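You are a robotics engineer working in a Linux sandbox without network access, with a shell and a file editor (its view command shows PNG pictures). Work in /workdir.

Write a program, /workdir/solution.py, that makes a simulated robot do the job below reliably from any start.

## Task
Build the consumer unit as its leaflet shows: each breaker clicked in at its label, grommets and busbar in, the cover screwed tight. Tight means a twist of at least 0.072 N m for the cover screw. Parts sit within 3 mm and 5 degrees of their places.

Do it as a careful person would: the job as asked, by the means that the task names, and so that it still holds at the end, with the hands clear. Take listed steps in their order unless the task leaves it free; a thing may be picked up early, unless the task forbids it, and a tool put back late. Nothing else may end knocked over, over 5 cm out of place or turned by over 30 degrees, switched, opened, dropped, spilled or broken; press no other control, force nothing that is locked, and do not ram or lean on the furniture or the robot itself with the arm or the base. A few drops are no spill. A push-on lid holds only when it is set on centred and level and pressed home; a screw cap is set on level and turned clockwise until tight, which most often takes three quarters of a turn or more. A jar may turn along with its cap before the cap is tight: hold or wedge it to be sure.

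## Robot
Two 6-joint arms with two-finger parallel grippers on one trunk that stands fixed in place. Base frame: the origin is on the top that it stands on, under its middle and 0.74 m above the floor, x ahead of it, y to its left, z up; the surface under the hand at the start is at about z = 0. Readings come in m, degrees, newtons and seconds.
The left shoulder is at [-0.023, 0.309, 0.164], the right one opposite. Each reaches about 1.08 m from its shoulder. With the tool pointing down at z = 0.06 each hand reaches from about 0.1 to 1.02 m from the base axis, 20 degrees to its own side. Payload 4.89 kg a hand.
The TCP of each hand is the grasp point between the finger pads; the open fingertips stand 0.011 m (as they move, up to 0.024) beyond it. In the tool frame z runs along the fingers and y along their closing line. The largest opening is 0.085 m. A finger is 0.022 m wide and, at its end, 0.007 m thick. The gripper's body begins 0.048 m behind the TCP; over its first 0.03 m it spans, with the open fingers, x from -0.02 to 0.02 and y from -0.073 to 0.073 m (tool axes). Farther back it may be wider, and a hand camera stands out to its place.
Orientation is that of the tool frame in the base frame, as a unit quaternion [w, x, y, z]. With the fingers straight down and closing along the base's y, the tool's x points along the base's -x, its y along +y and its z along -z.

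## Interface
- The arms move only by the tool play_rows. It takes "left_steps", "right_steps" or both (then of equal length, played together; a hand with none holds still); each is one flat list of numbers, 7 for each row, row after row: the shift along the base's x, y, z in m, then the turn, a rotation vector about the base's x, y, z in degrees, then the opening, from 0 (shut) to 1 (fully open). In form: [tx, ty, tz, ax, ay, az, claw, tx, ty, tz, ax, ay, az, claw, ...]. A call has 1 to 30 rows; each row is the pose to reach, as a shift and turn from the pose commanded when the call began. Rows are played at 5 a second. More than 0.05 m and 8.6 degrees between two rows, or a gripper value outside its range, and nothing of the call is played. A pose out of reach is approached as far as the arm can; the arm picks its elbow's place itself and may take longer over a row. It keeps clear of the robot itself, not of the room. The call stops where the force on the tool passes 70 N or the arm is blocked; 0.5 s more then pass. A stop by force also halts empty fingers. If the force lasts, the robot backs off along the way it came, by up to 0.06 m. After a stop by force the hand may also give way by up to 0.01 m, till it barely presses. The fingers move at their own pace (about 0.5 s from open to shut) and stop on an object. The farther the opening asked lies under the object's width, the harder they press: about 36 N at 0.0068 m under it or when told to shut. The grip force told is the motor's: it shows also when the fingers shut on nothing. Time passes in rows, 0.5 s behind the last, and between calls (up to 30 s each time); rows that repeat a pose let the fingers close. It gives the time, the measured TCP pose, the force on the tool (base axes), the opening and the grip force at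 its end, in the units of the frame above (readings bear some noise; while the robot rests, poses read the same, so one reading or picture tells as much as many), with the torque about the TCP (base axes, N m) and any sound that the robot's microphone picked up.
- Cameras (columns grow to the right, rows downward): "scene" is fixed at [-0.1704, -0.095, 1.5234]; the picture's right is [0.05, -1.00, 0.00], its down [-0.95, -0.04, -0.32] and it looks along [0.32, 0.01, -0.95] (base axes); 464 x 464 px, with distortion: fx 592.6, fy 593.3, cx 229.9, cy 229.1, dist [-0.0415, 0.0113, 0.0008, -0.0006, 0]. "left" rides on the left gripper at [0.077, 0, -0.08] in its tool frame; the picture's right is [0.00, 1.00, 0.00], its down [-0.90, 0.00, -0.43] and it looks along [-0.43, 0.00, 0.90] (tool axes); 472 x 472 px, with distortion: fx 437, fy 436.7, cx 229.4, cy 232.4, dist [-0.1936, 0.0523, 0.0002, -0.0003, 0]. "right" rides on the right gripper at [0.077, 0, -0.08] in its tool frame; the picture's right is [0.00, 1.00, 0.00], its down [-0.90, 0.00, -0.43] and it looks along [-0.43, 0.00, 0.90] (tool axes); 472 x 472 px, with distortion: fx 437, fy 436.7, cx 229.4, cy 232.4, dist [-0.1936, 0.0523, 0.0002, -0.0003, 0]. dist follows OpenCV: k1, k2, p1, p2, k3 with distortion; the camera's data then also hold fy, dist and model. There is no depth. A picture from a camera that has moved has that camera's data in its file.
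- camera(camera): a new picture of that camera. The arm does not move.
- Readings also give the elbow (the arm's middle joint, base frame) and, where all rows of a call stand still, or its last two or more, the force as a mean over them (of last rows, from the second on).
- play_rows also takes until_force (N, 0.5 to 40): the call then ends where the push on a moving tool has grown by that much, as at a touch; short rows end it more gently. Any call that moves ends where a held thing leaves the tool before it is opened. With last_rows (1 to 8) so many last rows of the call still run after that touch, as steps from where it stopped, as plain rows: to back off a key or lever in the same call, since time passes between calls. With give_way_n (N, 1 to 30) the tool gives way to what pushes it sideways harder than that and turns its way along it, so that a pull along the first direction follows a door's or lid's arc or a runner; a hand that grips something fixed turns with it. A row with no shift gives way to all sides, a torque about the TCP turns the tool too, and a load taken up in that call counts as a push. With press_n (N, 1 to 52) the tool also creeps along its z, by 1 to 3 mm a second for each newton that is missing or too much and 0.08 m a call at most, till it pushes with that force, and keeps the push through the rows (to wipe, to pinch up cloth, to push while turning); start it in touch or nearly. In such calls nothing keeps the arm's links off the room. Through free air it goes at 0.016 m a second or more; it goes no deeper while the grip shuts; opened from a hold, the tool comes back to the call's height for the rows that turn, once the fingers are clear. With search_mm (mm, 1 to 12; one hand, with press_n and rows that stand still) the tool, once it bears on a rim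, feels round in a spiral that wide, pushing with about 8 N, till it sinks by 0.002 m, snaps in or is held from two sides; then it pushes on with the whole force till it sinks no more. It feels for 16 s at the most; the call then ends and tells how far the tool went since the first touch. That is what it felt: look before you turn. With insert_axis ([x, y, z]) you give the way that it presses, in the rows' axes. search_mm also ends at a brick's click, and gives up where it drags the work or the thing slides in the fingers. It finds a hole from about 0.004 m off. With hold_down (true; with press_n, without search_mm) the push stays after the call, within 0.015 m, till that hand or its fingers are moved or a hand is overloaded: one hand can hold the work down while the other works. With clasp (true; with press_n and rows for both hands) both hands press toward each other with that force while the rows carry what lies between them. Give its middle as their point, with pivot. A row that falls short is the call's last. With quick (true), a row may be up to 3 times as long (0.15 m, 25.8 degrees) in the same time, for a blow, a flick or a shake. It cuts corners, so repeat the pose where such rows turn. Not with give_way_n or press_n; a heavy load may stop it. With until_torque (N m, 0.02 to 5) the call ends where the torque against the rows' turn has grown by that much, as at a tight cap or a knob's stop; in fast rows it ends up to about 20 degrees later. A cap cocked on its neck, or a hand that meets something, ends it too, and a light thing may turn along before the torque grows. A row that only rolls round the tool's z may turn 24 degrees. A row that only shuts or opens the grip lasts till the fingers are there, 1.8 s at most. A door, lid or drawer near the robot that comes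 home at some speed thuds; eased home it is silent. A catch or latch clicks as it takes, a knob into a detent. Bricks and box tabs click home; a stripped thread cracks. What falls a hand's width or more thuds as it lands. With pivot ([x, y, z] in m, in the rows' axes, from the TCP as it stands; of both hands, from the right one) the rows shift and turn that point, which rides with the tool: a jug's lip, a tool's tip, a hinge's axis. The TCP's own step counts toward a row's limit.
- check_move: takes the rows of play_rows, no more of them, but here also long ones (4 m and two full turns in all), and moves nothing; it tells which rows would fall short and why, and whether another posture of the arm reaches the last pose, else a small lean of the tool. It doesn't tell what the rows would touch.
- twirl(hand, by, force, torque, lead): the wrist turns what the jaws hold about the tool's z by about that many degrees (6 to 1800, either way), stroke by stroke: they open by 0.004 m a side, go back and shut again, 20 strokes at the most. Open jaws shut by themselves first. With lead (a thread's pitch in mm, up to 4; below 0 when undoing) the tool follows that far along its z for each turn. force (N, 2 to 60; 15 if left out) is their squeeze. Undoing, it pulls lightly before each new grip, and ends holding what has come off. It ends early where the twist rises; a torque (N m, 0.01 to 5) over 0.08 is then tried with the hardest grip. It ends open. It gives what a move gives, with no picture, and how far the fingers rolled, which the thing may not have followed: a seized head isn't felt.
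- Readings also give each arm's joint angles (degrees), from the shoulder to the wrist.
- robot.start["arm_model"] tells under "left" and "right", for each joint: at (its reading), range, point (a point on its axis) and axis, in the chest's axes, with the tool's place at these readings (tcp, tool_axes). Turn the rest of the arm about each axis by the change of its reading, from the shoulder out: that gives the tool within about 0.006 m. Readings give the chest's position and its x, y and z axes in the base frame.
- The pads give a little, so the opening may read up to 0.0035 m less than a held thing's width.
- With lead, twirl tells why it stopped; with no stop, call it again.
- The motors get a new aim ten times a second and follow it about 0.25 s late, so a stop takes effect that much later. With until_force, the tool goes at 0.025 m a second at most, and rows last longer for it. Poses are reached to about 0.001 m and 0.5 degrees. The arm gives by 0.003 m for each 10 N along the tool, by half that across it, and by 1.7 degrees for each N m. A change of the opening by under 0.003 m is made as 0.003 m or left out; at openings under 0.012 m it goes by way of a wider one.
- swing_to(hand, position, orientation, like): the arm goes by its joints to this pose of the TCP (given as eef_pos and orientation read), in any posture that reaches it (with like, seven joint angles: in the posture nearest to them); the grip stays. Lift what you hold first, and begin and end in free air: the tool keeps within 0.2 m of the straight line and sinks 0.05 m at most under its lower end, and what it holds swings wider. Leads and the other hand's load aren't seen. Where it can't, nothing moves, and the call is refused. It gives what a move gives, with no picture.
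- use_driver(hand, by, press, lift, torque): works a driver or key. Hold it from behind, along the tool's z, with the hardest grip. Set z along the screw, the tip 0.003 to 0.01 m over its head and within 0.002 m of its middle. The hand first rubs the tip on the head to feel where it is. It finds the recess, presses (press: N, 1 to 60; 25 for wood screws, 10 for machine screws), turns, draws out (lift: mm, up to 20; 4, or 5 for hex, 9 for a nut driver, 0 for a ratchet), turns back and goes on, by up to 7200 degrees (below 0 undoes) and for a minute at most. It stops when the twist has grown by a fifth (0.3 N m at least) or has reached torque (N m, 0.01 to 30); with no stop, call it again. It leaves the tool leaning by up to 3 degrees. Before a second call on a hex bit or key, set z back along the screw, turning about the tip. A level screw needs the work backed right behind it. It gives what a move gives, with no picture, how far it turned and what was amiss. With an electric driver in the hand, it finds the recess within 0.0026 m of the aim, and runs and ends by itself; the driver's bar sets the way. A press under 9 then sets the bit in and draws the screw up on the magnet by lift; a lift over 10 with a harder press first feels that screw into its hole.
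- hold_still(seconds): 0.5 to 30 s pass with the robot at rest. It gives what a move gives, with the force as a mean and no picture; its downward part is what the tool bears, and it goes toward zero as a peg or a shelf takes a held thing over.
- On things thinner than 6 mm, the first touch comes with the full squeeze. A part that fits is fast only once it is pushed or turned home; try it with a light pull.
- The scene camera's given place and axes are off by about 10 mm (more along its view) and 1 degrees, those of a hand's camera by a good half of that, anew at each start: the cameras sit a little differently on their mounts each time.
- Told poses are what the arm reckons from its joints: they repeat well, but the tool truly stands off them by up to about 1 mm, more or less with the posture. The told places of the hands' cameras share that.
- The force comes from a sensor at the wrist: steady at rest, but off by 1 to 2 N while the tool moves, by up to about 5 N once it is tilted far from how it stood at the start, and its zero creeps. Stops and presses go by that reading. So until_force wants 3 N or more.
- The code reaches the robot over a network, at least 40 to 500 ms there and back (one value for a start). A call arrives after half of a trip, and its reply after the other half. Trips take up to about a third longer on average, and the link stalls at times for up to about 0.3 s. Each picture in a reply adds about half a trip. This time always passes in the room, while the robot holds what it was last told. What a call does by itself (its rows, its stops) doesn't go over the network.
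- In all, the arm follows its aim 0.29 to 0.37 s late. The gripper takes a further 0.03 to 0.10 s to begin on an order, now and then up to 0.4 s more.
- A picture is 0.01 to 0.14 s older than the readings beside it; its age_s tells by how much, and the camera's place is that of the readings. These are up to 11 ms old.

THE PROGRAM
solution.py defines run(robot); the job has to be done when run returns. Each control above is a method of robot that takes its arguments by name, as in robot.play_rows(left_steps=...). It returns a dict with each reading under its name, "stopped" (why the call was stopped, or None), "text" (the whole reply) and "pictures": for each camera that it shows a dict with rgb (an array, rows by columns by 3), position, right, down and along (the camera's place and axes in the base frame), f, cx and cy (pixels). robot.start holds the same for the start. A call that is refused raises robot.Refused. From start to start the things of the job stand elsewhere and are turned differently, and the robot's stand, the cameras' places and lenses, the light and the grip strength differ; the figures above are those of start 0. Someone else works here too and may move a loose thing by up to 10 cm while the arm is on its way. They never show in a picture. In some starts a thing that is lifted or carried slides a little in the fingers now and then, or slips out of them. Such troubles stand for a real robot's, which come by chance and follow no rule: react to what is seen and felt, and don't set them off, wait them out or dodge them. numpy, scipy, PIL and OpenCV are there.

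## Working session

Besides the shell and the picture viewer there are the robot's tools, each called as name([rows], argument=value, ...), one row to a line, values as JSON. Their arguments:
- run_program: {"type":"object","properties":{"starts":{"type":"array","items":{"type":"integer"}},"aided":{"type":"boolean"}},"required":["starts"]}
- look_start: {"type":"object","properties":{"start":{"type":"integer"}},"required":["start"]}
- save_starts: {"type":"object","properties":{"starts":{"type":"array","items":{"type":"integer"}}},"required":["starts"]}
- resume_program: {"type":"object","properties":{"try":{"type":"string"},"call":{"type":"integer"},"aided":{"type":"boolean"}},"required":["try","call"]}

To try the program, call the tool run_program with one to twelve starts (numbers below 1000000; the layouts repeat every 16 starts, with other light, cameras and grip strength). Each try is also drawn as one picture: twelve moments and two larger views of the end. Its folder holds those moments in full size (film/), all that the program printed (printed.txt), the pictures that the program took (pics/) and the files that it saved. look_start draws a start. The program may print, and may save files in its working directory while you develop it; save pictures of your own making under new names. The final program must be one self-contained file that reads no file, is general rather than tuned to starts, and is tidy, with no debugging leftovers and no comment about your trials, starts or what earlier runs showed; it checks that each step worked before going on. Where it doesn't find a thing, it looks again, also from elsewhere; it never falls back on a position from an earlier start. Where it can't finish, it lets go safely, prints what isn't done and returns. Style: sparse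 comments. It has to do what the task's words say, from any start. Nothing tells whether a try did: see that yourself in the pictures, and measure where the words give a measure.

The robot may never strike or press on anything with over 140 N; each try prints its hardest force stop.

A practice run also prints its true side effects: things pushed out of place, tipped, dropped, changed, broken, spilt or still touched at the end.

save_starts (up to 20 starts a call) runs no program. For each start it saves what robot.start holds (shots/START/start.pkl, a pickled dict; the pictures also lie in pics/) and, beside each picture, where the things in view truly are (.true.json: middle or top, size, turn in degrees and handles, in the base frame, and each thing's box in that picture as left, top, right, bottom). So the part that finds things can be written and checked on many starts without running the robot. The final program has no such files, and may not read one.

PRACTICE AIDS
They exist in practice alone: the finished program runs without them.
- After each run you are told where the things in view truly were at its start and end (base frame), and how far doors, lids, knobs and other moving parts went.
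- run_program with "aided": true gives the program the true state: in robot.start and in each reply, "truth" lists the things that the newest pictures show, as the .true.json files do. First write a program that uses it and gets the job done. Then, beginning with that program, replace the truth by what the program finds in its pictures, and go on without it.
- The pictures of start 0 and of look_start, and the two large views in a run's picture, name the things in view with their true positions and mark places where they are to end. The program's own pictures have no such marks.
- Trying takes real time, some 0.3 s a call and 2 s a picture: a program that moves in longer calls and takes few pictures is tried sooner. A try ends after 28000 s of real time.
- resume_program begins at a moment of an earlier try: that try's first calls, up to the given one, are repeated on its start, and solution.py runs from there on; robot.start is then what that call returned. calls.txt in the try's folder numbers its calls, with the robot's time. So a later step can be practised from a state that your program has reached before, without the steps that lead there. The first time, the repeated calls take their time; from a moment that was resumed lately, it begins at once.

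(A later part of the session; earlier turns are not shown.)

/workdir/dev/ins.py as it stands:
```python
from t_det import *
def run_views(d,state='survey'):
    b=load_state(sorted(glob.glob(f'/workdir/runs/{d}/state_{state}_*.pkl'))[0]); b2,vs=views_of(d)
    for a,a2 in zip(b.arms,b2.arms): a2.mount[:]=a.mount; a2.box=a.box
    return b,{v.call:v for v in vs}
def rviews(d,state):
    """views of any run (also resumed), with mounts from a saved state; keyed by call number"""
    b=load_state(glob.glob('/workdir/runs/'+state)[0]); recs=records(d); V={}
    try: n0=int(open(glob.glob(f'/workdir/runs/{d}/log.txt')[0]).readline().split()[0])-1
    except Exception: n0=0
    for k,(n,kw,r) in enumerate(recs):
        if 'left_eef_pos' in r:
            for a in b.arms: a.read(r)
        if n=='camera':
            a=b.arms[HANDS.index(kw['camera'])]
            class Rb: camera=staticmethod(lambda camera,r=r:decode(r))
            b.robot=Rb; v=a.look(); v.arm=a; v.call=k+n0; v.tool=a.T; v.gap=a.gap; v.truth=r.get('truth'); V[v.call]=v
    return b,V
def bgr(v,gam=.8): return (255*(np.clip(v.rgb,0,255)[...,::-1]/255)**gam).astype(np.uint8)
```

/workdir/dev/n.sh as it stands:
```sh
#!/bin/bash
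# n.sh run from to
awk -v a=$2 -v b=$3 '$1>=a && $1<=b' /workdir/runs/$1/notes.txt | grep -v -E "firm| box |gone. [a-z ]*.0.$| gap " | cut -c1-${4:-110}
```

```bash
cd /workdir/dev; export OMP_NUM_THREADS=1 OPENBLAS_NUM_THREADS=1; cat pv.py; python3 pv.py 036_start70:108,111,119,121,123,128; cat ../src/b_shapes.py | sed -n 1,170p
```

```text
# pv.py run:call,call ... : raw pictures
from ins import *
ims=[]
for a in sys.argv[1:]:
    d,cs=a.split(':'); recs=records(d)
    try: n0=int(open(f'/workdir/runs/{d}/log.txt').readline().split()[0])-1
    except Exception: n0=0
    for c in map(int,cs.split(',')):
        n,kw,r=recs[c-n0]; p=list(decode(r)['pictures'].values())[0]; im=cv2.resize((255*(np.asarray(p['rgb'])[...,::-1]/255)**.8).astype(np.uint8),(400,400),interpolation=cv2.INTER_AREA)
        cv2.putText(im,f'{d[4:]} {c}',(5,20),0,.6,(0,255,255),2); ims.append(im)
while len(ims)>4 and len(ims)%4: ims.append(0*ims[0])
cv2.imwrite('/workdir/v/a.png',np.vstack([np.hstack(ims[i:i+4]) for i in range(0,len(ims),4)]))


# ---------------------------------------------------------------- shapes (sizes in mm)

PAINT = {
    "white": (225, 222, 215), "black": (45, 45, 45), "grey": (105, 105, 108), "steel": (150, 148, 145),
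    "wood": (205, 165, 110), "copper": (175, 105, 55), "red": (190, 35, 35), "orange": (225, 105, 35),
    "yellow": (230, 185, 40), "green": (35, 140, 65), "blue": (40, 85, 175), "purple": (110, 65, 160),
}


def box(paint, x, y, z, rounded=False, solid=True):
    """A block or an upright cylinder; a side is a (low, high) pair or a half width."""
    ends = np.array([sorted(s) if isinstance(s, tuple) else (-s, s) for s in (x, y, z)], float) * MM
    return ends[:, 0], ends[:, 1], paint, rounded, solid


def rod(paint, x, y, r, z, solid=True):
    return box(paint, (x - r, x + r), (y - r, y + r), z, True, solid)


def patch(paint, x, y, z):
    return box(paint, x, y, (z - 0.4, z + 0.02), solid=False)


def spot(paint, x, y, r, z):
    return rod(paint, x, y, r, (z - 0.4, z + 0.02), solid=False)


class Shape:
    def __init__(self, pieces, step=3.0):
        self.lo, self.hi = np.array([p[0] for p in pieces]), np.array([p[1] for p in pieces])
        self.colour = np.array([PAINT[p[2]] for p in pieces], float)
        self.paint = np.array([list(PAINT).index(p[2]) for p in pieces])
        self.round = np.array([p[3] for p in pieces])
        self.solid = np.array([p[4] for p in pieces])
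        self.mid, self.half = (self.lo + self.hi) / 2, (self.hi - self.lo) / 2
        self.bounds = np.array([self.lo.min(0), self.hi.max(0)])
        self.centre = self.bounds.mean(0)
        self.corners = np.array([c for k in np.flatnonzero(self.solid)
                                 for c in itertools.product(*zip(self.lo[k], self.hi[k]))])
        self.step = step * MM
        self.points, self.tangents = self.trace_edges()

    def paint_at(self, points):
        d = np.abs(points[:, None] - self.mid)
        in_circle = np.hypot(d[..., 0], d[..., 1]) < self.half[:, 0]
        inside = (d < self.half).all(-1) & (in_circle | ~self.round)
        last = len(self.lo) - 1 - inside[:, ::-1].argmax(1)
        return np.where(inside.any(1), self.paint[last], -1)

    def trace_edges(self):
        """Points on the creases and paint borders, with their directions."""
        rows = []
        for mid, half, rounded in zip(self.mid, self.half, self.round):
            if rounded:
                for a in np.linspace(0, 360, max(10, int(9 * half[0] / self.step)), endpoint=False):
                    R = rz(a)
                    rows += [(mid + half[0] * R[:, 0] + s * half[2] * Z, R[:, 1], R[:, 0], Z) for s in (-1, 1)]
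                continue
            for t, u, v in ((X, Y, Z), (Y, Z, X), (Z, X, Y)):
                length = 2 * half @ t
                n = max(1, round(length / self.step)) if length > 1.5 * MM else 0
                rows += [(mid + ((k + 0.5) / n - 0.5) * length * t + (a * u + b * v) * half, t, u, v)
                         for k in range(n) for a in (-1, 1) for b in (-1, 1)]
        P, T, U, V = np.array(rows).transpose(1, 0, 2)
        around = np.array([self.paint_at(P + 0.15 * MM * (a * U + b * V))
                           for a, b in ((1, 1), (1, -1), (-1, -1), (-1, 1))])
        filled = (around >= 0).sum(0)
        top = np.sort(around, 0)
        real = (filled % 2 == 1) | ((filled == 2) & (top[2] != top[3]))
        _, first = np.unique(np.round(np.c_[P / (0.2 * MM), np.abs(T)][real]), axis=0, return_index=True)
        return P[real][first], T[real][first]

    def outline(self, eye):
        """The edge points, and the sides of the cylinders as seen from eye."""
        P, T = [self.points], [self.tangents]
        for k in np.flatnonzero(self.round & (self.half[:, 2] > MM)):
            side = unit(np.cross(Z, eye - self.mid[k])) * self.half[k, 0]
            n = max(2, round(2 * self.half[k, 2] / self.step))
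            axis = self.mid[k] + np.outer((2 * np.arange(n) + 1) / n - 1, Z * self.half[k, 2])
            P += [axis + side, axis - side]
            T += [np.tile(Z, (2 * n, 1))]
        return np.concatenate(P), np.concatenate(T)

    def cast(self, eye, rays):
        """For each ray: how far it gets (in ray lengths), the piece it meets and that face's axis."""
        rays = np.where(np.abs(rays) < 1e-9, 1e-9, rays)[:, None]
        a, b = (self.lo - eye) / rays, (self.hi - eye) / rays
        near, far = np.minimum(a, b), np.maximum(a, b)
        if self.round.any():
            o, d = (eye - self.mid[self.round])[:, :2], rays[..., :2]
            dd, od = (d * d).sum(-1), (o * d).sum(-1)
            disc = od ** 2 - dd * ((o * o).sum(-1) - self.half[self.round, 0] ** 2)
            root = np.where(disc > 0, np.sqrt(np.abs(disc)), -dd)
            near[:, self.round, :2] = ((-od - root) / dd)[..., None]
            far[:, self.round, :2] = ((-od + root) / dd)[..., None]
        enter = near.max(-1)
        enter = np.where((enter < far.min(-1)) & (enter > 0), enter, np.inf)
        piece = enter.argmin(1)
        n = np.arange(len(piece))
        return enter[n, piece], np.where(np.isfinite(enter[n, piece]), piece, -1), near[n, piece].argmax(-1)


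class Thing:
    def __init__(self, name, shape, T):
        self.name, self.shape, self.T = name, shape, T

    @property
    def middle(self):
        return carry(self.T, self.shape.centre)


# Each part's frame is the one it has in the finished unit: x along the rail, y to the far wall, z up.

def breaker_shape(ways, paint):
    w = 9 * ways - 0.25
    pieces = [box("white", w, 41, (4.5, 45.5)), box("white", w, 22.1, (45.5, 70.7))]
    pieces += [box("white", w, (s * 17.7, s * 41), (0, 4.5)) for s in (-1, 1)]
    if paint:
        pieces += [patch(paint, w - 1.5, (-19, 1), 70.7), box(paint, w - 2.5, (-14.6, -8.2), (70.7, 80))]
        for x in (np.arange(ways) - (ways - 1) / 2) * 18:
            pieces += [spot("black", x, s * 29.3, 2.8, 45.8) for s in (-1, 1)]
            pieces += [patch("black", (x - 3.7, x + 3.7), (-36.7, -33.3), 45.5)]
    return Shape(pieces)


def base_shape():
    far = (72, 74.9)
    pieces = [box("wood", 135.8, 84.9, (0, 11.3)), box("white", 115.9, 74.9, (11.3, 14.2)),
              box("white", 115.9, (-74.9, -72), (14.2, 82)), box("white", 115.9, far, (14.2, 54)),
              box("steel", 90.3, 17.3, (14.2, 21.7))]
    for s in (-1, 1):
        pieces += [box("white", (s * 113, s * 115.9), 74.9, (14.2, 82)),
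                   box("white", (s * 90.3, s * 115.9), 10, (14.2, 82)), spot("black", s * 104, 0, 2.5, 82),
                   box("white", (s * 14.1, s * 45.9), far, (54, 82)),
                   box("white", (s * 74.1, s * 115.9), far, (54, 82)),
                   box("green" if s > 0 else "blue", (s * 18, s * 98.5), (-69, -57), (14.2, 21)),
                   box("wood", (s * 19, s * 97.5), (-67, -59), (21, 28.5))]
    pieces += [patch("grey", (k * 25 - 6, k * 25 + 6), 2.5, 21.7) for k in range(-3, 4)]
    return Shape(pieces, 6)


def cover_shape():
    pieces = []
    for s in (-1, 1):
        pieces += [box("white", 115.9, (s * 23.3, s * 74.8), (0, 2.6)),
                   box("white", (s * 90.7, s * 115.9), 23.3, (0, 2.6)),
                   box("white", 86.9, (s * 31.4, s * 42.5), (2.6, 17.8)), spot("black", s * 104, 0, 2.9, 2.6)]
    return Shape(pieces + [patch("yellow", (-52, 92), (-68.9, -49), 2.6)], 6)


BASE, COVER = base_shape(), cover_shape()
GROMMET = Shape([box("black", 13.7, 1.8, (3, 30.2))]
                + [box("black", 17, (s * 1.8, s * 4.5), (0, 30.2)) for s in (-1, 1)], 2)
BUSBAR = Shape([box("grey", 52.8, 4.4, (9.5, 13.9)), box("grey", 10.7, 4, (13.9, 26.6))]
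               + [box("copper", (x - 3, x + 3), 1, (0, 9.5)) for x in range(-45, 46, 18)], 2.5)
SCREW = Shape([rod("steel", 0, 0, 4.4, (0, 3.8)), rod("steel", 0, 0, 2.3, (-14, 0))], 1.2)
RACK = Shape([box("wood", 170, 16, (0, 14)), patch("copper", (45.5, 154.5), 2.2, 14)]
             + [patch("copper", (x - 18, x + 18), 5, 14) for x in (-140, -80, -20)], 6)
HOLDER = Shape([box("wood", 39.8, 13.9, (0, 16))] + [spot("black", x, 0, 2.5, 16) for x in (-20, 20)], 4)
BLOCK = Shape([box("wood", 52.4, 35, (0, 69.9)), spot("black", 0, 0, 4, 69.9)], 5)
DRIVER = Shape([rod("steel", 0, 0, 3.2, (0, 90)), rod("black", 0, 0, 12, (90, 114)), box("red", 3.9, (-31, 20), (98.3, 106)),
                box("black", 21.1, 12.8, (126, 191)), box("yellow", 19.8, 19.8, (114, 219.2)),
                patch("black", 5.1, 1, 219.2), patch("black", 1, 5.1, 219.2)], 3)
LEAFLET = Shape([box("white", 210.5, (0, 312), (-3, 0))], 10)
LEAFLET_BULK = Shape([box("white", 213, (-5, 318), (-190, 0))], 1000)
```

View /workdir/v/a.png

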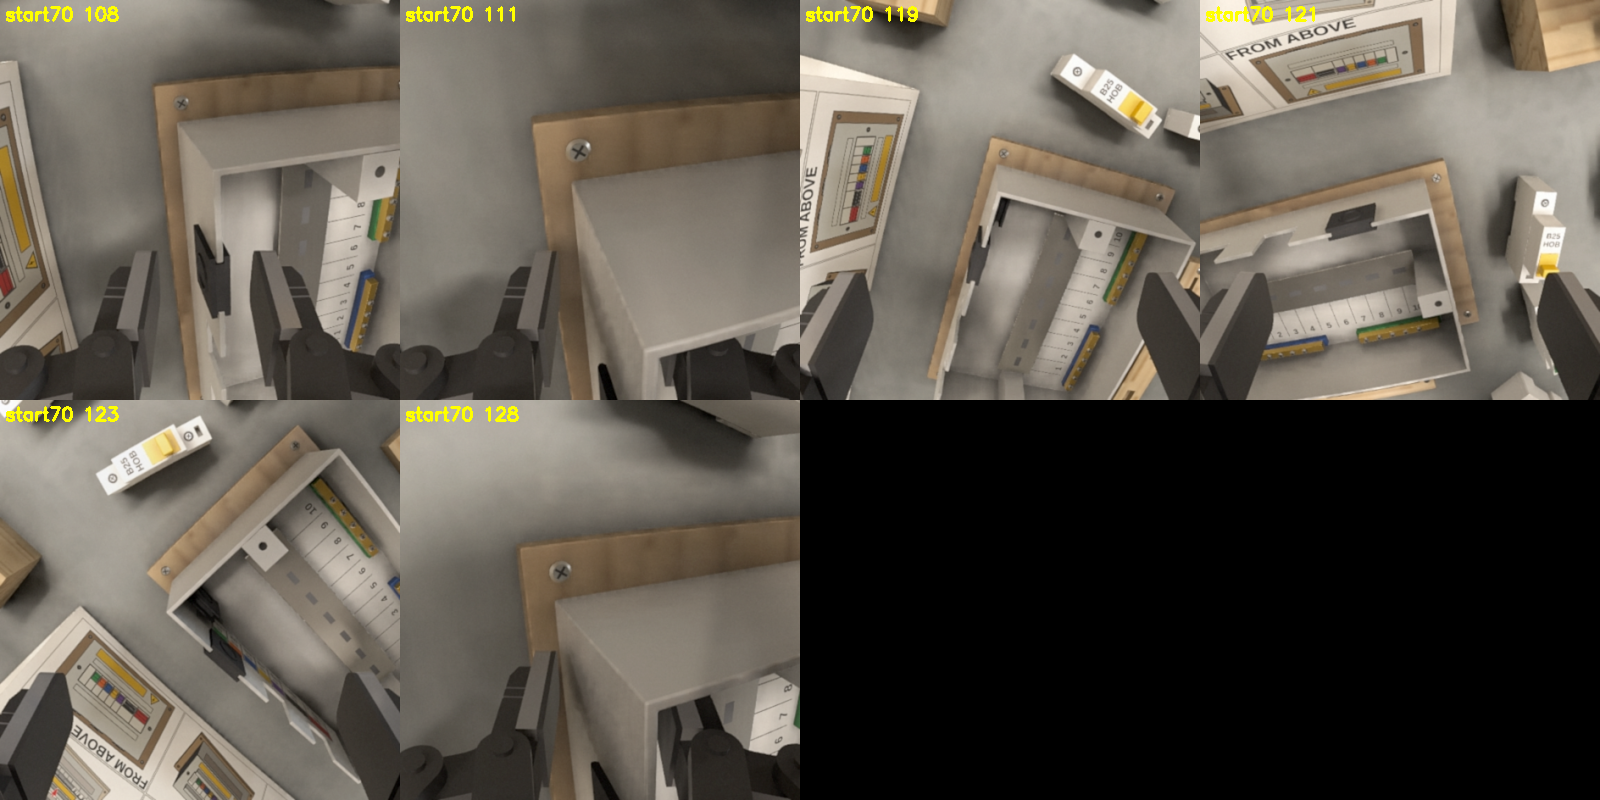

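```bash
cd /workdir; ls runs | cut -c1-3 | uniq -c | tr '\n' ' '; echo; for d in runs/0{2,3}*_start*; do grep -q DROP $d/notes.txt 2>/dev/null && continue; [ -f $d/notes.txt ] && grep -H TROUBLE $d/notes.txt; done | sed 's/.*TROUBLE //' | cut -c1-60 | sort | uniq -c | sort -rn; for d in runs/0{2,3}*_start*; do grep -q DROP $d/notes.txt 2>/dev/null && continue; grep -q "== 0 " $d/notes.txt 2>/dev/null && echo $d; done | wc -l; cat dev/drops.py | head -30
```

```text
      1 002       1 003       1 004       1 005       1 006       4 007      12 008       2 009       3 010       1 011       6 012       1 013       1 014       1 015       1 016       1 017       1 018       1 019       1 020       1 021       4 022       8 023       1 024       1 025       1 026       1 027       8 028       8 029       8 030       1 031       1 032       8 033       8 034       1 035       8 036 
     13 there is no free way for the right arm
     13 the main switch has moved
     10 something is in the way of the main switch
      9 the right hand fell short
      8 the left hand fell short
      7 the screw has moved
      6 the hob breaker has moved
      6 the earth leakage breaker has moved
      5 the fingers missed the screw
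      4 the screw slipped from the fingers
      4 the main switch slipped from the fingers
      3 the screw has slid in the fingers
      3 something is in the way of the earth leakage breaker
      2 the screw slipped
      2 the lighting breaker slipped from the fingers
      2 the grommet slipped from the fingers
      2 the earth leakage breaker slipped from the fingers
      2 something is in the way of the hob breaker
      1 the socket breaker won't go in
      1 the socket breaker has moved
      1 the oven breaker won't go in
      1 the oven breaker slipped from the fingers
      1 the oven breaker slipped
      1 the oven breaker has moved
      1 the hob breaker slipped from the fingers
      1 the fingers missed the busbar
      1 the fan breaker slipped from the fingers
      1 the earth leakage breaker slipped
      1 the busbar slipped from the fingers
      1 the busbar has slid in the fingers
      1 the blanking piece slipped from the fingers
      1 the blanking piece slipped
      1 stopped in row 7 (right hand): the held thing left the tool;
      1 stopped in row 5 (left hand): the force on the tool passed i
      1 stopped in row 4 (right hand): the held thing left the tool;
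      1 stopped in row 23 (left hand): the held thing left the tool;
      1 something is in the way of the cover
      1 something is in the way of the busbar
      1 can't see how the grommet is held
      1 can't see how the earth leakage breaker is held
44
from ins import *
import re
np.set_printoptions(suppress=True,precision=3,linewidth=170)
TN={'grommet':'cable grommet','busbar':'comb busbar','cover':'consumer unit cover','screw':'cover screw'}
def events(pattern):
    """(run, call, part name, state path, calls of the search's first views)"""
    for d in sorted(glob.glob('/workdir/runs/'+pattern)):
        if not os.path.exists(d+'/notes.txt'): continue
        L=open(d+'/notes.txt').read().split('\n')
        for i,l in enumerate(L):
            m=re.match(r'(\d+) TROUBLE the (.*) slipped',l)
            if m and m[2]!='screw':
                c=int(m[1]); end=next((int(x.split()[0]) for x in L[i+1:] if re.match(r'\d+ (plan|==)',x)),10**6)
                st=max((s for s in glob.glob(d+'/state_*') if int(s.split('_')[-1][:-4])<c),key=lambda s:int(s.split('_')[-1][:-4]),default=None)
                if st: yield d.split('/')[-1],c,m[2],st[len('/workdir/runs/'):],end
def scene(ev):
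    d,c,name,st,end=ev
    b,V=rviews(d,st); views=[v for k,v in V.items() if c<k<=end][:9]
    recs=records(d); n0=int(open(f'/workdir/runs/{d}/log.txt').readline().split()[0])-1
    arm=b.arms[HANDS.index(next(k[:-6] for k in recs[c-n0][1] if k.endswith('_steps')))]; arm.read(recs[c-n0][2])
    cands=[t for t in b.named(name) if not t.done]; tn=TN.get(name,name)
    seen={tuple(np.round(t['centre'],3)):t for v in views for t in v.truth or [] if t['name']==tn}
    last=max((v for k,v in V.items() if k<c),key=lambda v:v.call)
    part=min(cands,key=lambda t:np.linalg.norm(t.middle-(last.tool[:3,3] if np.linalg.norm(last.tool[:2,3]-b.box.T[:2,3])>.12 else t.middle)))
    rest=[t for t in b.named(name) if t is not part]
    true=[t for t in seen.values() if all(np.linalg.norm(t['centre']-o.middle)>.008 for o in rest)]
    true=min(true,key=lambda t:np.linalg.norm(np.array(t['centre'])[:2]-arm.T[:2,3]),default=None)
    return b,part,views,arm.T,true
if __name__=='__main__':
    out=[]
```

```bash
cd /workdir; cat src/e_find.py src/e_heap.py src/e_screw.py
```

```text
# ---------------------------------------------------------------- searching the table

CELL, BINS = 0.002, 12


def unveiled(view, things):
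    """Which pixels show none of these things."""
    coarse = view.size // 4 + 1
    rays, eye = view.rays(np.indices(coarse).reshape(2, -1).T * 4.0), view.T[:3, 3]
    ground = eye + rays * (eye[2] / np.maximum(-rays[:, 2:], 0.1))
    free = in_sight(eye, ground, things).reshape(coarse)
    free = cv2.erode(free.astype(np.uint8), np.ones((3, 3), np.uint8))
    u, v = ((np.arange(n) + 2) // 4 for n in view.size)
    return free[np.ix_(u.clip(0, coarse[0] - 1), v.clip(0, coarse[1] - 1))].T > 0


def edge_rays(view, free):
    """The picture's edge points as pairs of rays, a step apart along the edge, and their strengths."""
    gx, gy = (cv2.Sobel(view.rgb, cv2.CV_32F, *d) / 8 for d in ((1, 0), (0, 1)))
    xx, yy, xy = (gx * gx).sum(2), (gy * gy).sum(2), (gx * gy).sum(2)
    size = np.sqrt(xx + yy)
    v, u = np.nonzero((size > 1.5 * view.grain) & free)
    angle = np.arctan2(2 * xy[v, u], (xx - yy)[v, u]) / 2
    uv, normal = np.c_[u, v].astype(float), np.c_[np.cos(angle), np.sin(angle)]
    a, c = (ndimage.map_coordinates(size, (uv + s * normal).T[::-1], order=1) for s in (-1, 1))
    b = size[v, u]
    peak = (b >= a) & (b > c) & ((uv > 1) & (uv < view.size - 2)).all(1)
    uv = (uv + normal * (0.5 * (a - c) / np.where(peak, a - 2 * b + c, -1))[:, None])[peak]
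    strength = (b ** 2 / (b ** 2 + (3 * view.grain) ** 2))[peak]
    return view.rays(uv), view.rays(uv + normal[peak, ::-1] * [-1, 1]), strength


class Survey:
    """Edges of many pictures, laid on level planes: at their own height they agree."""

    def __init__(self, views, low, high):
        self.views, self.low = views, np.array(low, float)
        self.size = np.ceil((np.array(high) - low) / CELL).astype(int)
        self.free = [unveiled(v, v.hides) for v in views]
        self.forget([])

    def forget(self, known):
        """Leaves out the edges that these things account for."""
        self.bare = [free & unveiled(v, known) for v, free in zip(self.views, self.free)]
        self.rays, self.levels = [edge_rays(v, bare) for v, bare in zip(self.views, self.bare)], {}

    def grid(self, every, z):
        coarse = self.size // every + 1
        return np.c_[self.low + np.indices(coarse).reshape(2, -1).T * every * CELL, np.full(coarse.prod(), z)], coarse

    def spread_out(self, values, coarse, every):
        warp = np.array([[every, 0, 0], [0, every, 0]], float)
        return cv2.warpAffine(values.reshape(coarse).astype(np.float32), warp, tuple(map(int, self.size[::-1])),
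                              borderMode=cv2.BORDER_REPLICATE)

    def cover(self, z):
        """How many pictures show each cell of this level."""
        (grid, coarse), count = self.grid(6, z), 0
        for view, free in zip(self.views, self.free):
            uv = view.project(grid)
            u, v = np.clip(uv, 0, view.size - 1).astype(int).T
            count = count + (free[v, u] & ((uv > 1) & (uv < view.size - 2)).all(1))
        return self.spread_out(count, coarse, 6)

    def level(self, z):
        z = round(z / 0.003) * 0.003
        if z not in self.levels:
            total = np.zeros((*self.size, BINS), np.float32)
            for view, (a, b, strength) in zip(self.views, self.rays):
                eye = view.T[:3, 3]
                p, q = (eye[:2] + r[:, :2] * ((z - eye[2]) / np.minimum(r[:, 2], -1e-3))[:, None] for r in (a, b))
                cell = np.round((p - self.low) / CELL).astype(int)
                keep = ((cell >= 0) & (cell < self.size)).all(1) & (a[:, 2] < -0.4)
                if not keep.any():
                    continue
                bins = np.arctan2(*(q - p)[keep].T[::-1]) / np.pi * BINS
                first = cell[keep].min(0)
                i, j = (cell[keep] - first).T
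                marks = np.zeros((i.max() + 1, j.max() + 1, BINS), np.float32)
                for k in (np.floor(bins), np.ceil(bins)):
                    np.maximum.at(marks, (i, j, k.astype(int) % BINS), strength[keep])
                marks = cv2.addWeighted(marks, 1 / 3, cv2.dilate(marks, np.ones((3, 3), np.uint8)), 2 / 3, 0)
                total[first[0]:first[0] + len(marks), first[1]:first[1] + marks.shape[1]] += marks
            total = np.ascontiguousarray(total.transpose(2, 0, 1)) / (np.maximum(self.cover(z), 1) + 0.7)
            self.levels[z] = (100 * np.clip(total - cv2.blur(total.mean(0), (9, 9)), 0, 1)).astype(np.uint8)
        return self.levels[z]

    def sweep(self, shape, rest, most, span=180, taken=()):
        """The likeliest poses of a shape that rests like this, with their shares of matching edges."""
        centre = carry(rest, shape.centre) * [1, 1, 0]
        points, tangents = shape.outline(carry(inv(rest), centre + Z))
        P, along = carry(rest, points) - centre, tangents @ rest[:3, :3].T
        eyes = [carry(inv(rest), centre + rz(a) @ [0.3, 0, 1]) for a in range(45, 360, 90)]
        open_sky = sum(shape.cast(eye, points - eye)[0] > 1 - 0.8 * MM for eye in eyes)
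        keep = np.flatnonzero((np.abs(along[:, 2]) < 0.9) & (open_sky >= 3) & (P[:, 2] < 0.085))
        keep = keep[np.unique(np.linspace(0, len(keep) - 1, 70).astype(int))]
        P, along = P[keep], along[keep]
        radius = np.hypot(P[:, 0], P[:, 1]).max()
        size = np.ptp(P, axis=0)
        slim = [1.1 * size[0], 0] if size[0] > 1.5 * size[1] and size[1] < 0.03 else None
        pad, (n, m) = int(radius / CELL) + 2, self.size
        maps = {z: np.pad(self.level(z), ((0, 0), (pad, pad), (pad, pad))) for z in set(P[:, 2].round(3))}
        best, yaws = np.zeros((n, m), np.uint16), np.zeros((n, m), np.float32)
        for yaw in np.linspace(-span, span, math.ceil(2 * span / min(10, math.degrees(0.004 / radius))) + 1):
            cells = np.round((P @ rz(yaw).T)[:, :2] / CELL).astype(int) + pad
            bins = np.round((np.arctan2(along[:, 1], along[:, 0]) + math.radians(yaw)) / np.pi * BINS).astype(int)
            total = np.zeros((n, m), np.uint16)
            for z, k, (i, j) in zip(P[:, 2].round(3), bins % BINS, cells):
                total += maps[z][k, i:i + n, j:j + m]
            if slim:
                step = np.round(rz(yaw)[:2, :2] @ slim / CELL).astype(int)
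                total = cv2.subtract(total, (np.roll(total, step, (0, 1)) + np.roll(total, -step, (0, 1))) // 3)
            yaws[total > best] = yaw
            best = np.maximum(best, total)
        for thing in taken:
            self.fill(best, carry(thing.T, thing.shape.corners), 0)
        found = []
        for _ in range(most):
            i, j = np.unravel_index(best.argmax(), best.shape)
            place = pose([*(self.low + CELL * np.array([i, j])), 0], rz(yaws[i, j]))
            found.append((best[i, j] / 100 / len(P), place @ pose(-centre) @ rest))
            cv2.circle(best, (int(j), int(i)), 5, 0, -1)
        return found

    def pick_out(self, wanted, known, tilted, hints):
        """The things that show best, with their scores; wanted holds (name, shape, rests, how many), hints (name, pose)."""
        found, best = [], []
        for name, shape, rests, count in wanted:
            guesses = [T for rest in rests for _, T in self.sweep(shape, rest, count + 2, taken=known)]
            for T in guesses:
                T, score, seen = fit(shape, T, self.views, reaches=(5, 3, 2, 2), others=known)
                found.append((score * (seen > 25), count, Thing(name, shape, T)))
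                hints = hints + [(name, T)] * bool(tilted and score > 0.3)
            for T in (T for hinted, T in hints if hinted is name):
                T, score, seen = fit(shape, T, self.views, TILTED if tilted else ON_TABLE, reaches=(8, 6, 4, 3, 2, 2), others=known)
                found.append(((score - 0.05 * tilted) * (seen > 25) * is_borne(shape, T, known), count, Thing(name, shape, T)))
        found = [(score - 0.5 * max(0, off_colour(t.shape, t.T, self.views, known) - 0.3), count, t) for score, count, t in found if score > 0.3]
        for score, count, thing in sorted(found, key=lambda f: -f[0]):
            if sum(t.name is thing.name for _, t in best) < count and not overlaps(thing, [t for _, t in best]):
                best.append((score, thing))
        return best

    def specks(self, most):
        """Small, lone, glinting spots on the bare table, the plainest first."""
        grid, coarse = self.grid(1, 0.003)
        total, count = np.zeros((2, *coarse), np.float32)
        for view, bare in zip(self.views, self.bare):
            light = np.log(view.rgb.mean(2) + 8)
            busy = cv2.GaussianBlur(np.abs(light - cv2.GaussianBlur(light, (0, 0), 2.5)), (0, 0), 1.5)
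            uv = view.project(grid).reshape(*coarse, 2).astype(np.float32)
            shown = cv2.remap(bare.astype(np.float32), uv, None, cv2.INTER_NEAREST)
            total += shown * np.sqrt(cv2.remap(busy, uv, None, cv2.INTER_LINEAR))
            count += shown
        busy = (total / (count + 0.1)) ** 2
        ring = np.abs(np.hypot(*np.indices((21, 21)) - 10) - 8.5) < 1.5
        lone = cv2.GaussianBlur(busy, (0, 0), 2) - 0.6 * cv2.dilate(busy, ring.astype(np.uint8))
        lone[cv2.erode(count, np.ones((3, 3), np.uint8)) < 1] = 0
        found = []
        for _ in range(most):
            i, j = np.unravel_index(lone.argmax(), lone.shape)
            found.append((float(lone[i, j]), np.array([*(self.low + CELL * np.array([i, j])), 0.003])))
            cv2.circle(lone, (int(j), int(i)), 7, 0, -1)
        return found

    def fill(self, chart, points, value):
        cells = np.round((points[:, :2] - self.low) / CELL).astype(np.int32)[:, ::-1]
        cv2.fillConvexPoly(chart, cv2.convexHull(np.ascontiguousarray(cells)), value)

    def foreign(self, things):
        """Blocks around the coloured patches of the table that no known thing accounts for."""
        grid, coarse = self.grid(3, 0.01)
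        seen, coloured = np.zeros((2, len(grid)))
        for view in self.views:
            free = view.sees(grid, things)
            if free.sum() > 100:
                colours = np.log(view.sample(view.project(grid[free]))[:, 0] + 8)
                hues = colours[:, [0, 2]] - colours[:, [1]]
                seen[free] += 1
                coloured[free] += np.linalg.norm(hues - np.median(hues, 0), axis=1) > 0.2
        mask = (self.spread_out(coloured > 0.7 * seen, coarse, 3) > 0.5).astype(np.uint8)
        mask = cv2.morphologyEx(mask, cv2.MORPH_OPEN, np.ones((7, 7), np.uint8))
        blocks = []
        for outline in cv2.findContours(mask, cv2.RETR_EXTERNAL, cv2.CHAIN_APPROX_SIMPLE)[0]:
            middle, size, yaw = cv2.minAreaRect(np.ascontiguousarray(outline[..., ::-1]))
            a, b = np.array(size) * CELL / 2 / MM
            if min(a, b) > 16:
                shape = Shape([box("wood", a + 3, b + 3, (0, 25)), box("wood", a - 15, b - 15, (0, 85))], 1000)
                blocks.append(Thing("foreign", shape, pose([*(self.low + CELL * np.array(middle)), 0], rz(yaw))))
        return blocks


ROUGH = spread((20, 20, 10), (0.8, 0.8, 5))


def spot_box(view, around, reach, rest, span):
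    """Where one picture, taken at its word, has the box."""
    guesses = Survey([view], around[:2] - reach - 0.15, around[:2] + reach + 0.15).sweep(BASE, rest, 3, span)
    fits = [fit(BASE, T @ turn(rz(a)), [view], ROUGH, reaches=(8, 6, 4, 3, 2, 2)) for _, T in guesses for a in (0, 180)]
    return max(fits, key=lambda f: f[1] * f[2] ** 0.3)


def calibrate(mount, T, views):
    """Fits the box and the hand camera's true place together; mount is changed in place."""
    mount[:] = np.eye(4)
    pinned = []
    for view in views:
        place, score, _ = spot_box(view, T[:3, 3], 0.02, turn(rz(heading(T[:3, 0]))), 2)
        if score > 0.5:
            pinned.append((place, Edges(BASE, place, view).pin(place)))
    if len(pinned) < 3:
        return T, 0.0
    yaw = heading(sum(place[:3, 0] for place, _ in pinned))
    pinned = [e for place, e in pinned if place[:3, 0] @ rz(yaw)[:, 0] > 0]
    T = T0 = pose(T[:3, 3] * [1, 1, 0], rz(yaw))
    x, sigma = np.zeros(12), np.r_[spread((30, 30, 0.5), (0.2, 0.2, 10)), spread((5, 5, 9), (0.6, 0.6, 0.6))]
    for reach in (100, 20, 4, 3, 2):
        seen = pinned if reach > 10 else [Edges(BASE, T, v).search(T, reach) for v in views]
        for width in (0.8, 0.55, 0.4):
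            H, b = np.diag(sigma ** -2.0), -x / sigma ** 2
            for e in seen:
                miss, w, P, slope = e.match(T, width * reach)
                J = np.c_[twist_rows(P, slope, T[:3, 3], np.eye(3)),
                          -twist_rows(P, slope, e.view.T[:3, 3], e.view.told[:3, :3])]
                H += J.T @ (J * w[:, None])
                b += J.T @ (miss * w)
            x = x + np.linalg.solve(H, b)
            T, mount[:] = nudge(T0, x[:6], T0[:3, 3], np.eye(3)), pose(x[6:9], from_rotvec(x[9:]))
    return T, sorted(e.match(T, 1.6)[1].sum() / max(e.weight.sum(), 1) for e in seen)[1]


# ---------------------------------------------------------------- seeing a part that lies anyhow

CUBE_TURNS = Rotation.create_group("O").as_matrix()


class Lines:
    """The straight edges in a picture that aren't those of known things, as the rays to their two ends."""

    def __init__(self, view, known):
        grey = np.uint8(255 * np.clip(view.rgb.mean(2) / 255, 0, 1) ** 0.7)
        ends = cv2.createLineSegmentDetector(cv2.LSD_REFINE_STD, 1.0, 0.6, 0.5).detect(grey)[0].reshape(-1, 2, 2)
        ends = ends[np.linalg.norm(ends[:, 0] - ends[:, 1], axis=1) > 11]
        taken = np.ascontiguousarray(~unveiled(view, view.hides + [t for t in known if t.shape is LEAFLET_BULK]), np.uint8)
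        for thing in known:
            edges = Edges(thing.shape, thing.T, view, [t for t in known if t is not thing])
            for point, along in zip(edges.P, edges.along * thing.shape.step / 2) if thing.shape.step < 0.1 else ():
                cv2.polylines(taken, [np.int32(8 * view.project(carry(thing.T, [point - along, point + along])))], False, 1, 3, shift=3)
        u, v = np.clip(np.round(np.linspace(ends[:, 0], ends[:, 1], 9)), 0, view.size - 1).astype(int).T
        self.eye, self.rays = view.T[:3, 3], view.rays(ends[taken[v, u].mean(1) < 0.7].astype(float)).reshape(-1, 2, 3)
        self.normals = unit(np.cross(self.rays[:, 0], self.rays[:, 1]))
        self.ways = self.rays[:, 1] - self.rays[:, 0]

    def overlap(self, spans, k):
        """The share of each span (two points) that runs beside line k."""
        t = ((unit(spans - self.eye) - self.rays[k, :1]) * self.ways[k, None]).sum(-1) / (self.ways[k, None] ** 2).sum(-1)
        return np.ptp(np.clip(t, 0, 1), axis=1) / (np.ptp(t, axis=1) + 1e-9)

    def support(self, spans):
        """How well the picture bears out each span."""
        miss = np.abs((spans - self.eye) @ self.normals.T).max(1)
        i, k = np.nonzero(miss < 0.003)
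        best = np.zeros(len(spans))
        np.maximum.at(best, i, np.exp(-(miss[i, k] / 0.002) ** 2) * np.minimum(1.5 * self.overlap(spans[i], k), 1))
        return best


def loose_edges(views, middle, reach, known):
    """Points along the edges that several pictures agree on and no known thing has, and their directions."""
    lines, solids, found = [Lines(view, known) for view in views], Solids(known), [np.zeros((0, 6))]
    for own in lines:
        others = [other for other in lines if other is not own]
        for rays, normal in zip(own.rays, own.normals):
            spans = []
            for other in others:
                k = np.flatnonzero((np.abs(other.normals @ normal) < 0.975) & (np.abs(other.normals @ rays.T) > 0.02).all(1))
                meets = own.eye + ((other.normals[k] @ (other.eye - own.eye))[:, None] / (other.normals[k] @ rays.T))[..., None] * rays
                spans.append(meets[(np.abs(meets[..., 2] - 0.09) < 0.095).all(1) & (other.overlap(meets, k) > 0.4)])
            spans = np.concatenate(spans)
            support = sum(other.support(spans) for other in others)
            if support.max(initial=0) > 2.1:
                a, b = spans[support.argmax()]
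                points = np.linspace(a, b, 2 + int(np.linalg.norm(b - a) / 0.003))
                free = np.minimum(points[:, 2], solids.gaps(np.c_[points, np.zeros(len(points))])) > 0.003
                free &= np.linalg.norm((points - middle)[:, :2], axis=1) < reach
                found.append(np.c_[points, np.tile(unit(b - a), (len(points), 1))][free])
    return np.hsplit(np.concatenate(found), 2)


def square_frames(along, most=5):
    """Rotations whose axes many of the directions follow; the chief directions are also tried on their own."""
    along, counts = np.unique(along, axis=0, return_counts=True)
    frames, fresh, cos = [], np.ones(len(along)), np.abs(along @ along.T)
    parallel = np.exp((cos - 1) / 0.003) * counts
    for k in range(most if len(along) else 0):
        first = (parallel @ fresh).argmax()
        second = (parallel @ (0.3 + fresh) * (cos[first] < 0.12)).argmax()
        frames += [aiming(along[first], Z + 0.01 * X) @ rz(a) for a in (0, 22, 45, 68) if k < 3]
        if cos[first, second] < 0.12:
            frames.append(aiming(along[first], along[second]))
            fresh *= 1 - 0.9 * (cos[second] > 0.99)
        fresh *= cos[first] < 0.99
    return frames


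def is_borne(shape, T, known):
    """Whether a part at T rests on the table or on something known, and isn't inside it."""
    balls = moved(T, part_balls(shape))
    return abs(min(balls[:, 2].min(), Solids([t for t in known if t.shape is not LEAFLET_BULK]).gaps(balls).min())) < 0.007


def dropped(shape, T, known):
    """Where a part at T comes to rest if it falls straight down."""
    balls, solids = moved(T, part_balls(shape)), Solids(known)
    falls = np.arange(0, balls[:, 2].min(), MM)
    caught = (fall - 0.003 for fall in falls if solids.gaps(balls - [0, 0, fall, 0]).min() < -0.0025)
    return shift(z=-next(caught, balls[:, 2].min())) @ T


def fallen_poses(shape, points, along, known, views):
    """Poses at which many of the points lie on the shape's edges, and that the views bear out best."""
    def shown(T):
        edges = filter(len, (Edges(shape, T, view, known) for view in views))
        return sum(e.search(T, 5).match(T, 4)[1].sum() - 0.35 * e.weight.sum() for e in edges)

    found = []
    for frame, cube in itertools.product(square_frames(along), CUBE_TURNS):
        R = frame @ cube
        votes = np.concatenate([((points @ R)[np.abs(along @ R[:, k]) > 0.985, None]
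                                 - shape.points[np.abs(shape.tangents[:, k]) > 0.999]).reshape(-1, 3) for k in range(3)])
        cells = np.round((votes - votes.min(0)) / 0.003).astype(int)
        size = cells.max(0) + 1
        tally = np.bincount(np.ravel_multi_index(cells.T, size), minlength=size.prod()).reshape(size)
        tally = ndimage.gaussian_filter(tally.astype(np.float32), 0.6, mode="constant", truncate=2)
        for _ in range(3):
            peak = np.array(np.unravel_index(tally.argmax(), size))
            found.append((tally.max(), pose(R @ (votes.min(0) + 0.003 * peak), R)))
            tally[tuple(slice(max(k - 2, 0), k + 3) for k in peak)] = 0
    poses = []
    for _, T in sorted(found, key=lambda f: -f[0]):
        if len(poses) < 120 and is_borne(shape, T, known) and not any(alike(shape, T, other) for other in poses):
            poses.append(T)
    poses = sorted(poses, key=shown)[-12:]
    slid = [T @ pose(mm * MM * axis) for T in poses[-4:] for axis in (X, Y, Z) for mm in (-27, -18, -9, 9, 18, 27)]
    return poses + sorted(slid, key=shown)[-3:]


def alike(shape, A, B):
    """Whether the shape fills the same room in both poses."""
    return np.linalg.norm(carry(A, shape.corners)[:, None] - carry(B, shape.corners), axis=2).min(1).max() < 0.004


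# ---------------------------------------------------------------- seeing screws

def screw_outline(T, eye):
    """Points around a screw's silhouette, and the way out at each."""
    sight = unit(carry(inv(T), eye))
    side = unit(np.cross(Z, sight))
    front = np.cross(side, Z) * np.sign(sight[2])
    marks = [(s * r * side + z * Z, s * side) for r, low, high in ((2.25, -13.6, 0), (4.3, 0, 3.8))
             for z in np.arange(low + 0.5, high) for s in (-1, 1)]
    for r, z, way, hidden in ((1.95, -13.8, -1, 0), (3.8, 3.8, 1, 0), (4.3, 0, -1, 2.75)):
        for t in np.arange(0.4 - r, r, 0.9):
            if abs(t) >= hidden:
                d = math.sqrt(r * r - t * t)
                marks.append((t * side - way * d * front + z * Z, t * abs(sight[2]) * side + way * max(d, 0.2 * r) * Z))
    points, out = np.array(marks).transpose(1, 0, 2)
    return carry(T, points * MM), unit(out) @ T[:3, :3].T


def match_screw(poses, shifts, views, others=()):
    """Of these poses and shifts, the one with the best outline, glints within and calm without; and its score."""
    scores, middle = np.zeros((len(poses), len(shifts))), carry(poses[0], SCREW.centre)
    for view in views:
        light = np.log(view.rgb.mean(2) + 12)
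        busy = cv2.GaussianBlur(np.abs(light - cv2.GaussianBlur(light, (0, 0), 1.5)), (0, 0), 0.8)
        chart = np.dstack([cv2.Sobel(light, -1, 1, 0) / 8, cv2.Sobel(light, -1, 0, 1) / 8, busy / (busy + 0.015)])
        slide = (view.project(middle + shifts) - view.project(middle))[:, None]
        scale = view.f[0] * MM / np.linalg.norm(middle - view.T[:3, 3])
        for row, T in zip(scores, poses):
            points, out = screw_outline(T, view.T[:3, 3])
            shown, uv = view.sees(points, others), view.project(points)
            if shown.sum() >= 12:
                uv, out = uv[shown], unit(view.project(points + 1e-4 * out) - uv)[shown]
                on, within, without = (cv2.remap(chart, np.float32(uv + mm * scale * out + slide), None, cv2.INTER_LINEAR)
                                       for mm in (0, -1.2, 1.8))
                step = np.abs((on[..., :2] * out).sum(-1))
                row += (step / (step + 0.04) + 0.5 * (within[..., 2] - without[..., 2])).sum(1) / (0.3 * len(shown) + 0.7 * len(uv))
    i, k = np.unravel_index(scores.argmax(), scores.shape)
    return pose(shifts[k]) @ poses[i], scores[i, k] / len(views)


def lattice(reach, step):
    ticks = np.arange(-reach, reach + step / 2, step) * MM
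    return np.array([(x, y, 0) for x in ticks for y in ticks])


SCREW_LYING = pose((0, 0, 0.0041), ry(79.5))


def lying_screw(near, views, others, reach, yaw=None):
    """The pose and the score of a screw that lies within reach (mm) of a point."""
    def turned(point, headings):
        rest = pose(-carry(SCREW_LYING, SCREW.centre) * [1, 1, 0]) @ SCREW_LYING
        return [pose(point * [1, 1, 0], rz(a)) @ rest for a in headings]

    T, _ = match_screw(turned(near, range(0, 360, 8) if yaw is None else [yaw]), lattice(reach, 0.6), views, others)
    yaws = heading(T[:3, 2]) + np.arange(-9, 10, 1.5) if yaw is None else [yaw]
    return match_screw(turned(carry(T, SCREW.centre), yaws), lattice(1, 0.2), views, others)
```

```bash
cd /workdir; grep -n "screw 1" runs/036_start65/notes.txt; dev/n.sh 036_start65 640 810 200 | grep -v "probe\|box " | tail -60; tail -5 runs/036_start65/printed.txt; ls runs/036_start65/film
```

```text
269:435 == 14 screw 1 1114 797
662 TROUBLE the screw doesn't find its hole
667 set [0.4, 0.44, 0.44]
673 speck [0.32, 0.22, 0.0] 0.78
673 plan screw left True 0.99 1.0
676    free 0.85
676 locate screw 0.84 [0.0, 0.0, 0.0] 0.0 
679    free 0.93
679 locate screw 0.93 [-0.2, -0.4, 0.0] 0.0 
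685 down [0.01, -0.29, -0.86] 0.36
693 level 0.44 toward [0.0, -0.98]
714 == 15 screw 2 1658 1095
718 speck [0.38, 0.46, 0.0] 0.37
722 speck [0.25, -0.2, 0.0] 0.0916
757 speck [0.38, 0.46, 0.0] 0.38
761 speck [0.38, 0.43, 0.0] 0.31
765 speck [0.35, 0.41, 0.0] 0.41
765 search 14 ['screw']  
797 speck [0.38, 0.46, 0.0] 0.38
801 speck [0.37, 0.43, 0.0] 0.29
806 speck [0.22, 0.37, 0.0] 0.51
806 search 26 ['screw']  
806 == FAILED screw 2 can't find the screw
FAILED screw 2 can't find the screw
00_0s.png
01_39s.png
02_123s.png
03_187s.png
04_275s.png
05_407s.png
06_655s.png
07_908s.png
08_1131s.png
09_1321s.png
10_1626s.png
11_1836s.png
```

```bash
cd /workdir; dev/n.sh 036_start65 435 700 200 | grep -v "box " | cut -c1-150 | head -120
```

```text
435 seated 0.73 210.6 [-0.05, 0.16, 0.12] 0.41
435 == 14 screw 1 1114 797
439 speck [0.25, 0.26, 0.0] 0.86
439 plan screw right True 1.43 1.0
442    free 0.75
442 locate screw 0.75 [0.0, 0.0, 0.0] 0.0 
445    free 0.77
445 locate screw 0.75 [-0.8, 1.2, 0.0] 0.0 
451 down [-0.05, 0.15, -0.86] 0.68
456 DROP screw [105.1, 0.4, 122.2]
458 TROUBLE the screw slipped
463 speck [0.35, -0.12, 0.12] 0.0
473 speck [0.26, 0.01, 0.0] 0.41
477 speck [0.47, -0.23, 0.0] 0.37
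481 speck [0.26, 0.04, 0.0] 0.52
481 search 3 ['screw'] [0.35, -0.12, 0.12] [-0.01, 0.02, 1.0]
491 speck [0.48, -0.22, 0.0] 0.4
495 speck [0.52, -0.24, 0.0] 0.55
499 speck [0.18, -0.07, 0.0] 0.54
499 search 6 ['screw'] [0.35, -0.12, 0.12] [-0.01, 0.02, 1.0]
533 speck [0.11, 0.23, 0.0] 0.75
533 search 14 [] [0.11, 0.23, 0.0] [-0.98, 0.0, 0.18]
533 plan screw right True 1.08 1.0
536    free 0.92
536 locate screw 0.89 [0.0, 0.0, 0.0] 0.0 
539    free 0.83
539 locate screw 0.81 [0.6, 0.6, 0.0] 0.0 
543 down [0.31, -0.15, -0.96] 0.38
552 level 0.73 toward [-0.0, 0.98]
558 probe [0.0, 0.0] [-0.43, 0.44, 0.5]
564 probe [0.8, -0.8] [0.57, -0.06, 2.0]
570 probe [-0.8, -1.4] [-0.63, -1.06, 1.4]
576 probe [0.8, 1.8] [0.87, 1.94, -0.5]
580 probe [1.2, -1.6] [1.5, -2.8, -3.0]
583 probe [1.2, -1.8] [1.27, -1.96, -2.7]
589 probe [0.6, -2.2] [0.97, -1.96, -2.8]
595 probe [1.6, -1.6] [1.67, -1.66, -2.8]
601 probe [0.6, -2.2] [1.17, -1.76, -2.9]
607 probe [0.6, -2.2] [0.67, -1.66, -2.9]
613 level -2.56 toward [-0.0, 0.98]
619 probe [0.0, 0.0] [-0.07, 0.65, -0.5]
623 probe [0.2, -1.0] [0.63, -1.15, 0.1]
629 probe [-1.4, -0.6] [-1.47, -0.05, 0.4]
632 probe [1.6, 0.6] [2.13, 1.35, -1.2]
638 probe [1.6, 0.6] [1.63, 0.25, 0.4]
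644 probe [1.2, 1.8] [2.33, 1.45, -1.2]
648 probe [1.4, 1.8] [2.43, 1.75, -1.1]
652 probe [1.0, 1.8] [1.73, 1.85, -1.1]
658 probe [2.6, 0.4] [3.3, 0.3, 0.0]
661 probe [1.6, 0.4] [2.03, 0.55, 0.1]
662 TROUBLE the screw doesn't find its hole
667 set [0.4, 0.44, 0.44]
673 speck [0.32, 0.22, 0.0] 0.78
673 plan screw left True 0.99 1.0
676    free 0.85
676 locate screw 0.84 [0.0, 0.0, 0.0] 0.0 
679    free 0.93
679 locate screw 0.93 [-0.2, -0.4, 0.0] 0.0 
685 down [0.01, -0.29, -0.86] 0.36
693 level 0.44 toward [0.0, -0.98]
699 probe [0.0, 0.0] [0.2, -0.0, -3.1]
```

```bash
cd /workdir/dev; export OMP_NUM_THREADS=1 OPENBLAS_NUM_THREADS=1; grep camera ../runs/036_start65/calls.txt | awk '$1>455 && $1<700 {printf "%s,", $1}'; python3 pv.py 036_start65:461,463,465,467,469,548,550,688; grep -i "screw" ../runs/036_start65/printed.txt | head
```

```text
461,463,465,467,469,471,473,475,477,479,481,483,485,487,489,491,493,495,497,499,501,503,505,507,509,511,515,517,519,521,523,525,527,529,531,533,536,539,548,550,609,611,671,673,676,679,689,691,FAILED screw 2 can't find the screwTraceback (most recent call last):
  File "/workdir/dev/pv.py", line 9, in <module>
    n,kw,r=recs[c-n0]; p=list(decode(r)['pictures'].values())[0]; im=cv2.resize((255*(np.asarray(p['rgb'])[...,::-1]/255)**.8).astype(np.uint8),(400,400),interpolation=cv2.INTER_AREA)
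                         ~~~~~~~~~~~~~~~~~~~~~~~~~~~~~~~~~~~~^^^
IndexError: list index out of range
```

```bash
cd /workdir/dev; export OMP_NUM_THREADS=1 OPENBLAS_NUM_THREADS=1; python3 pv.py 036_start65:461,463,465,467,469,548,609,689
```

```text
(no output)
```

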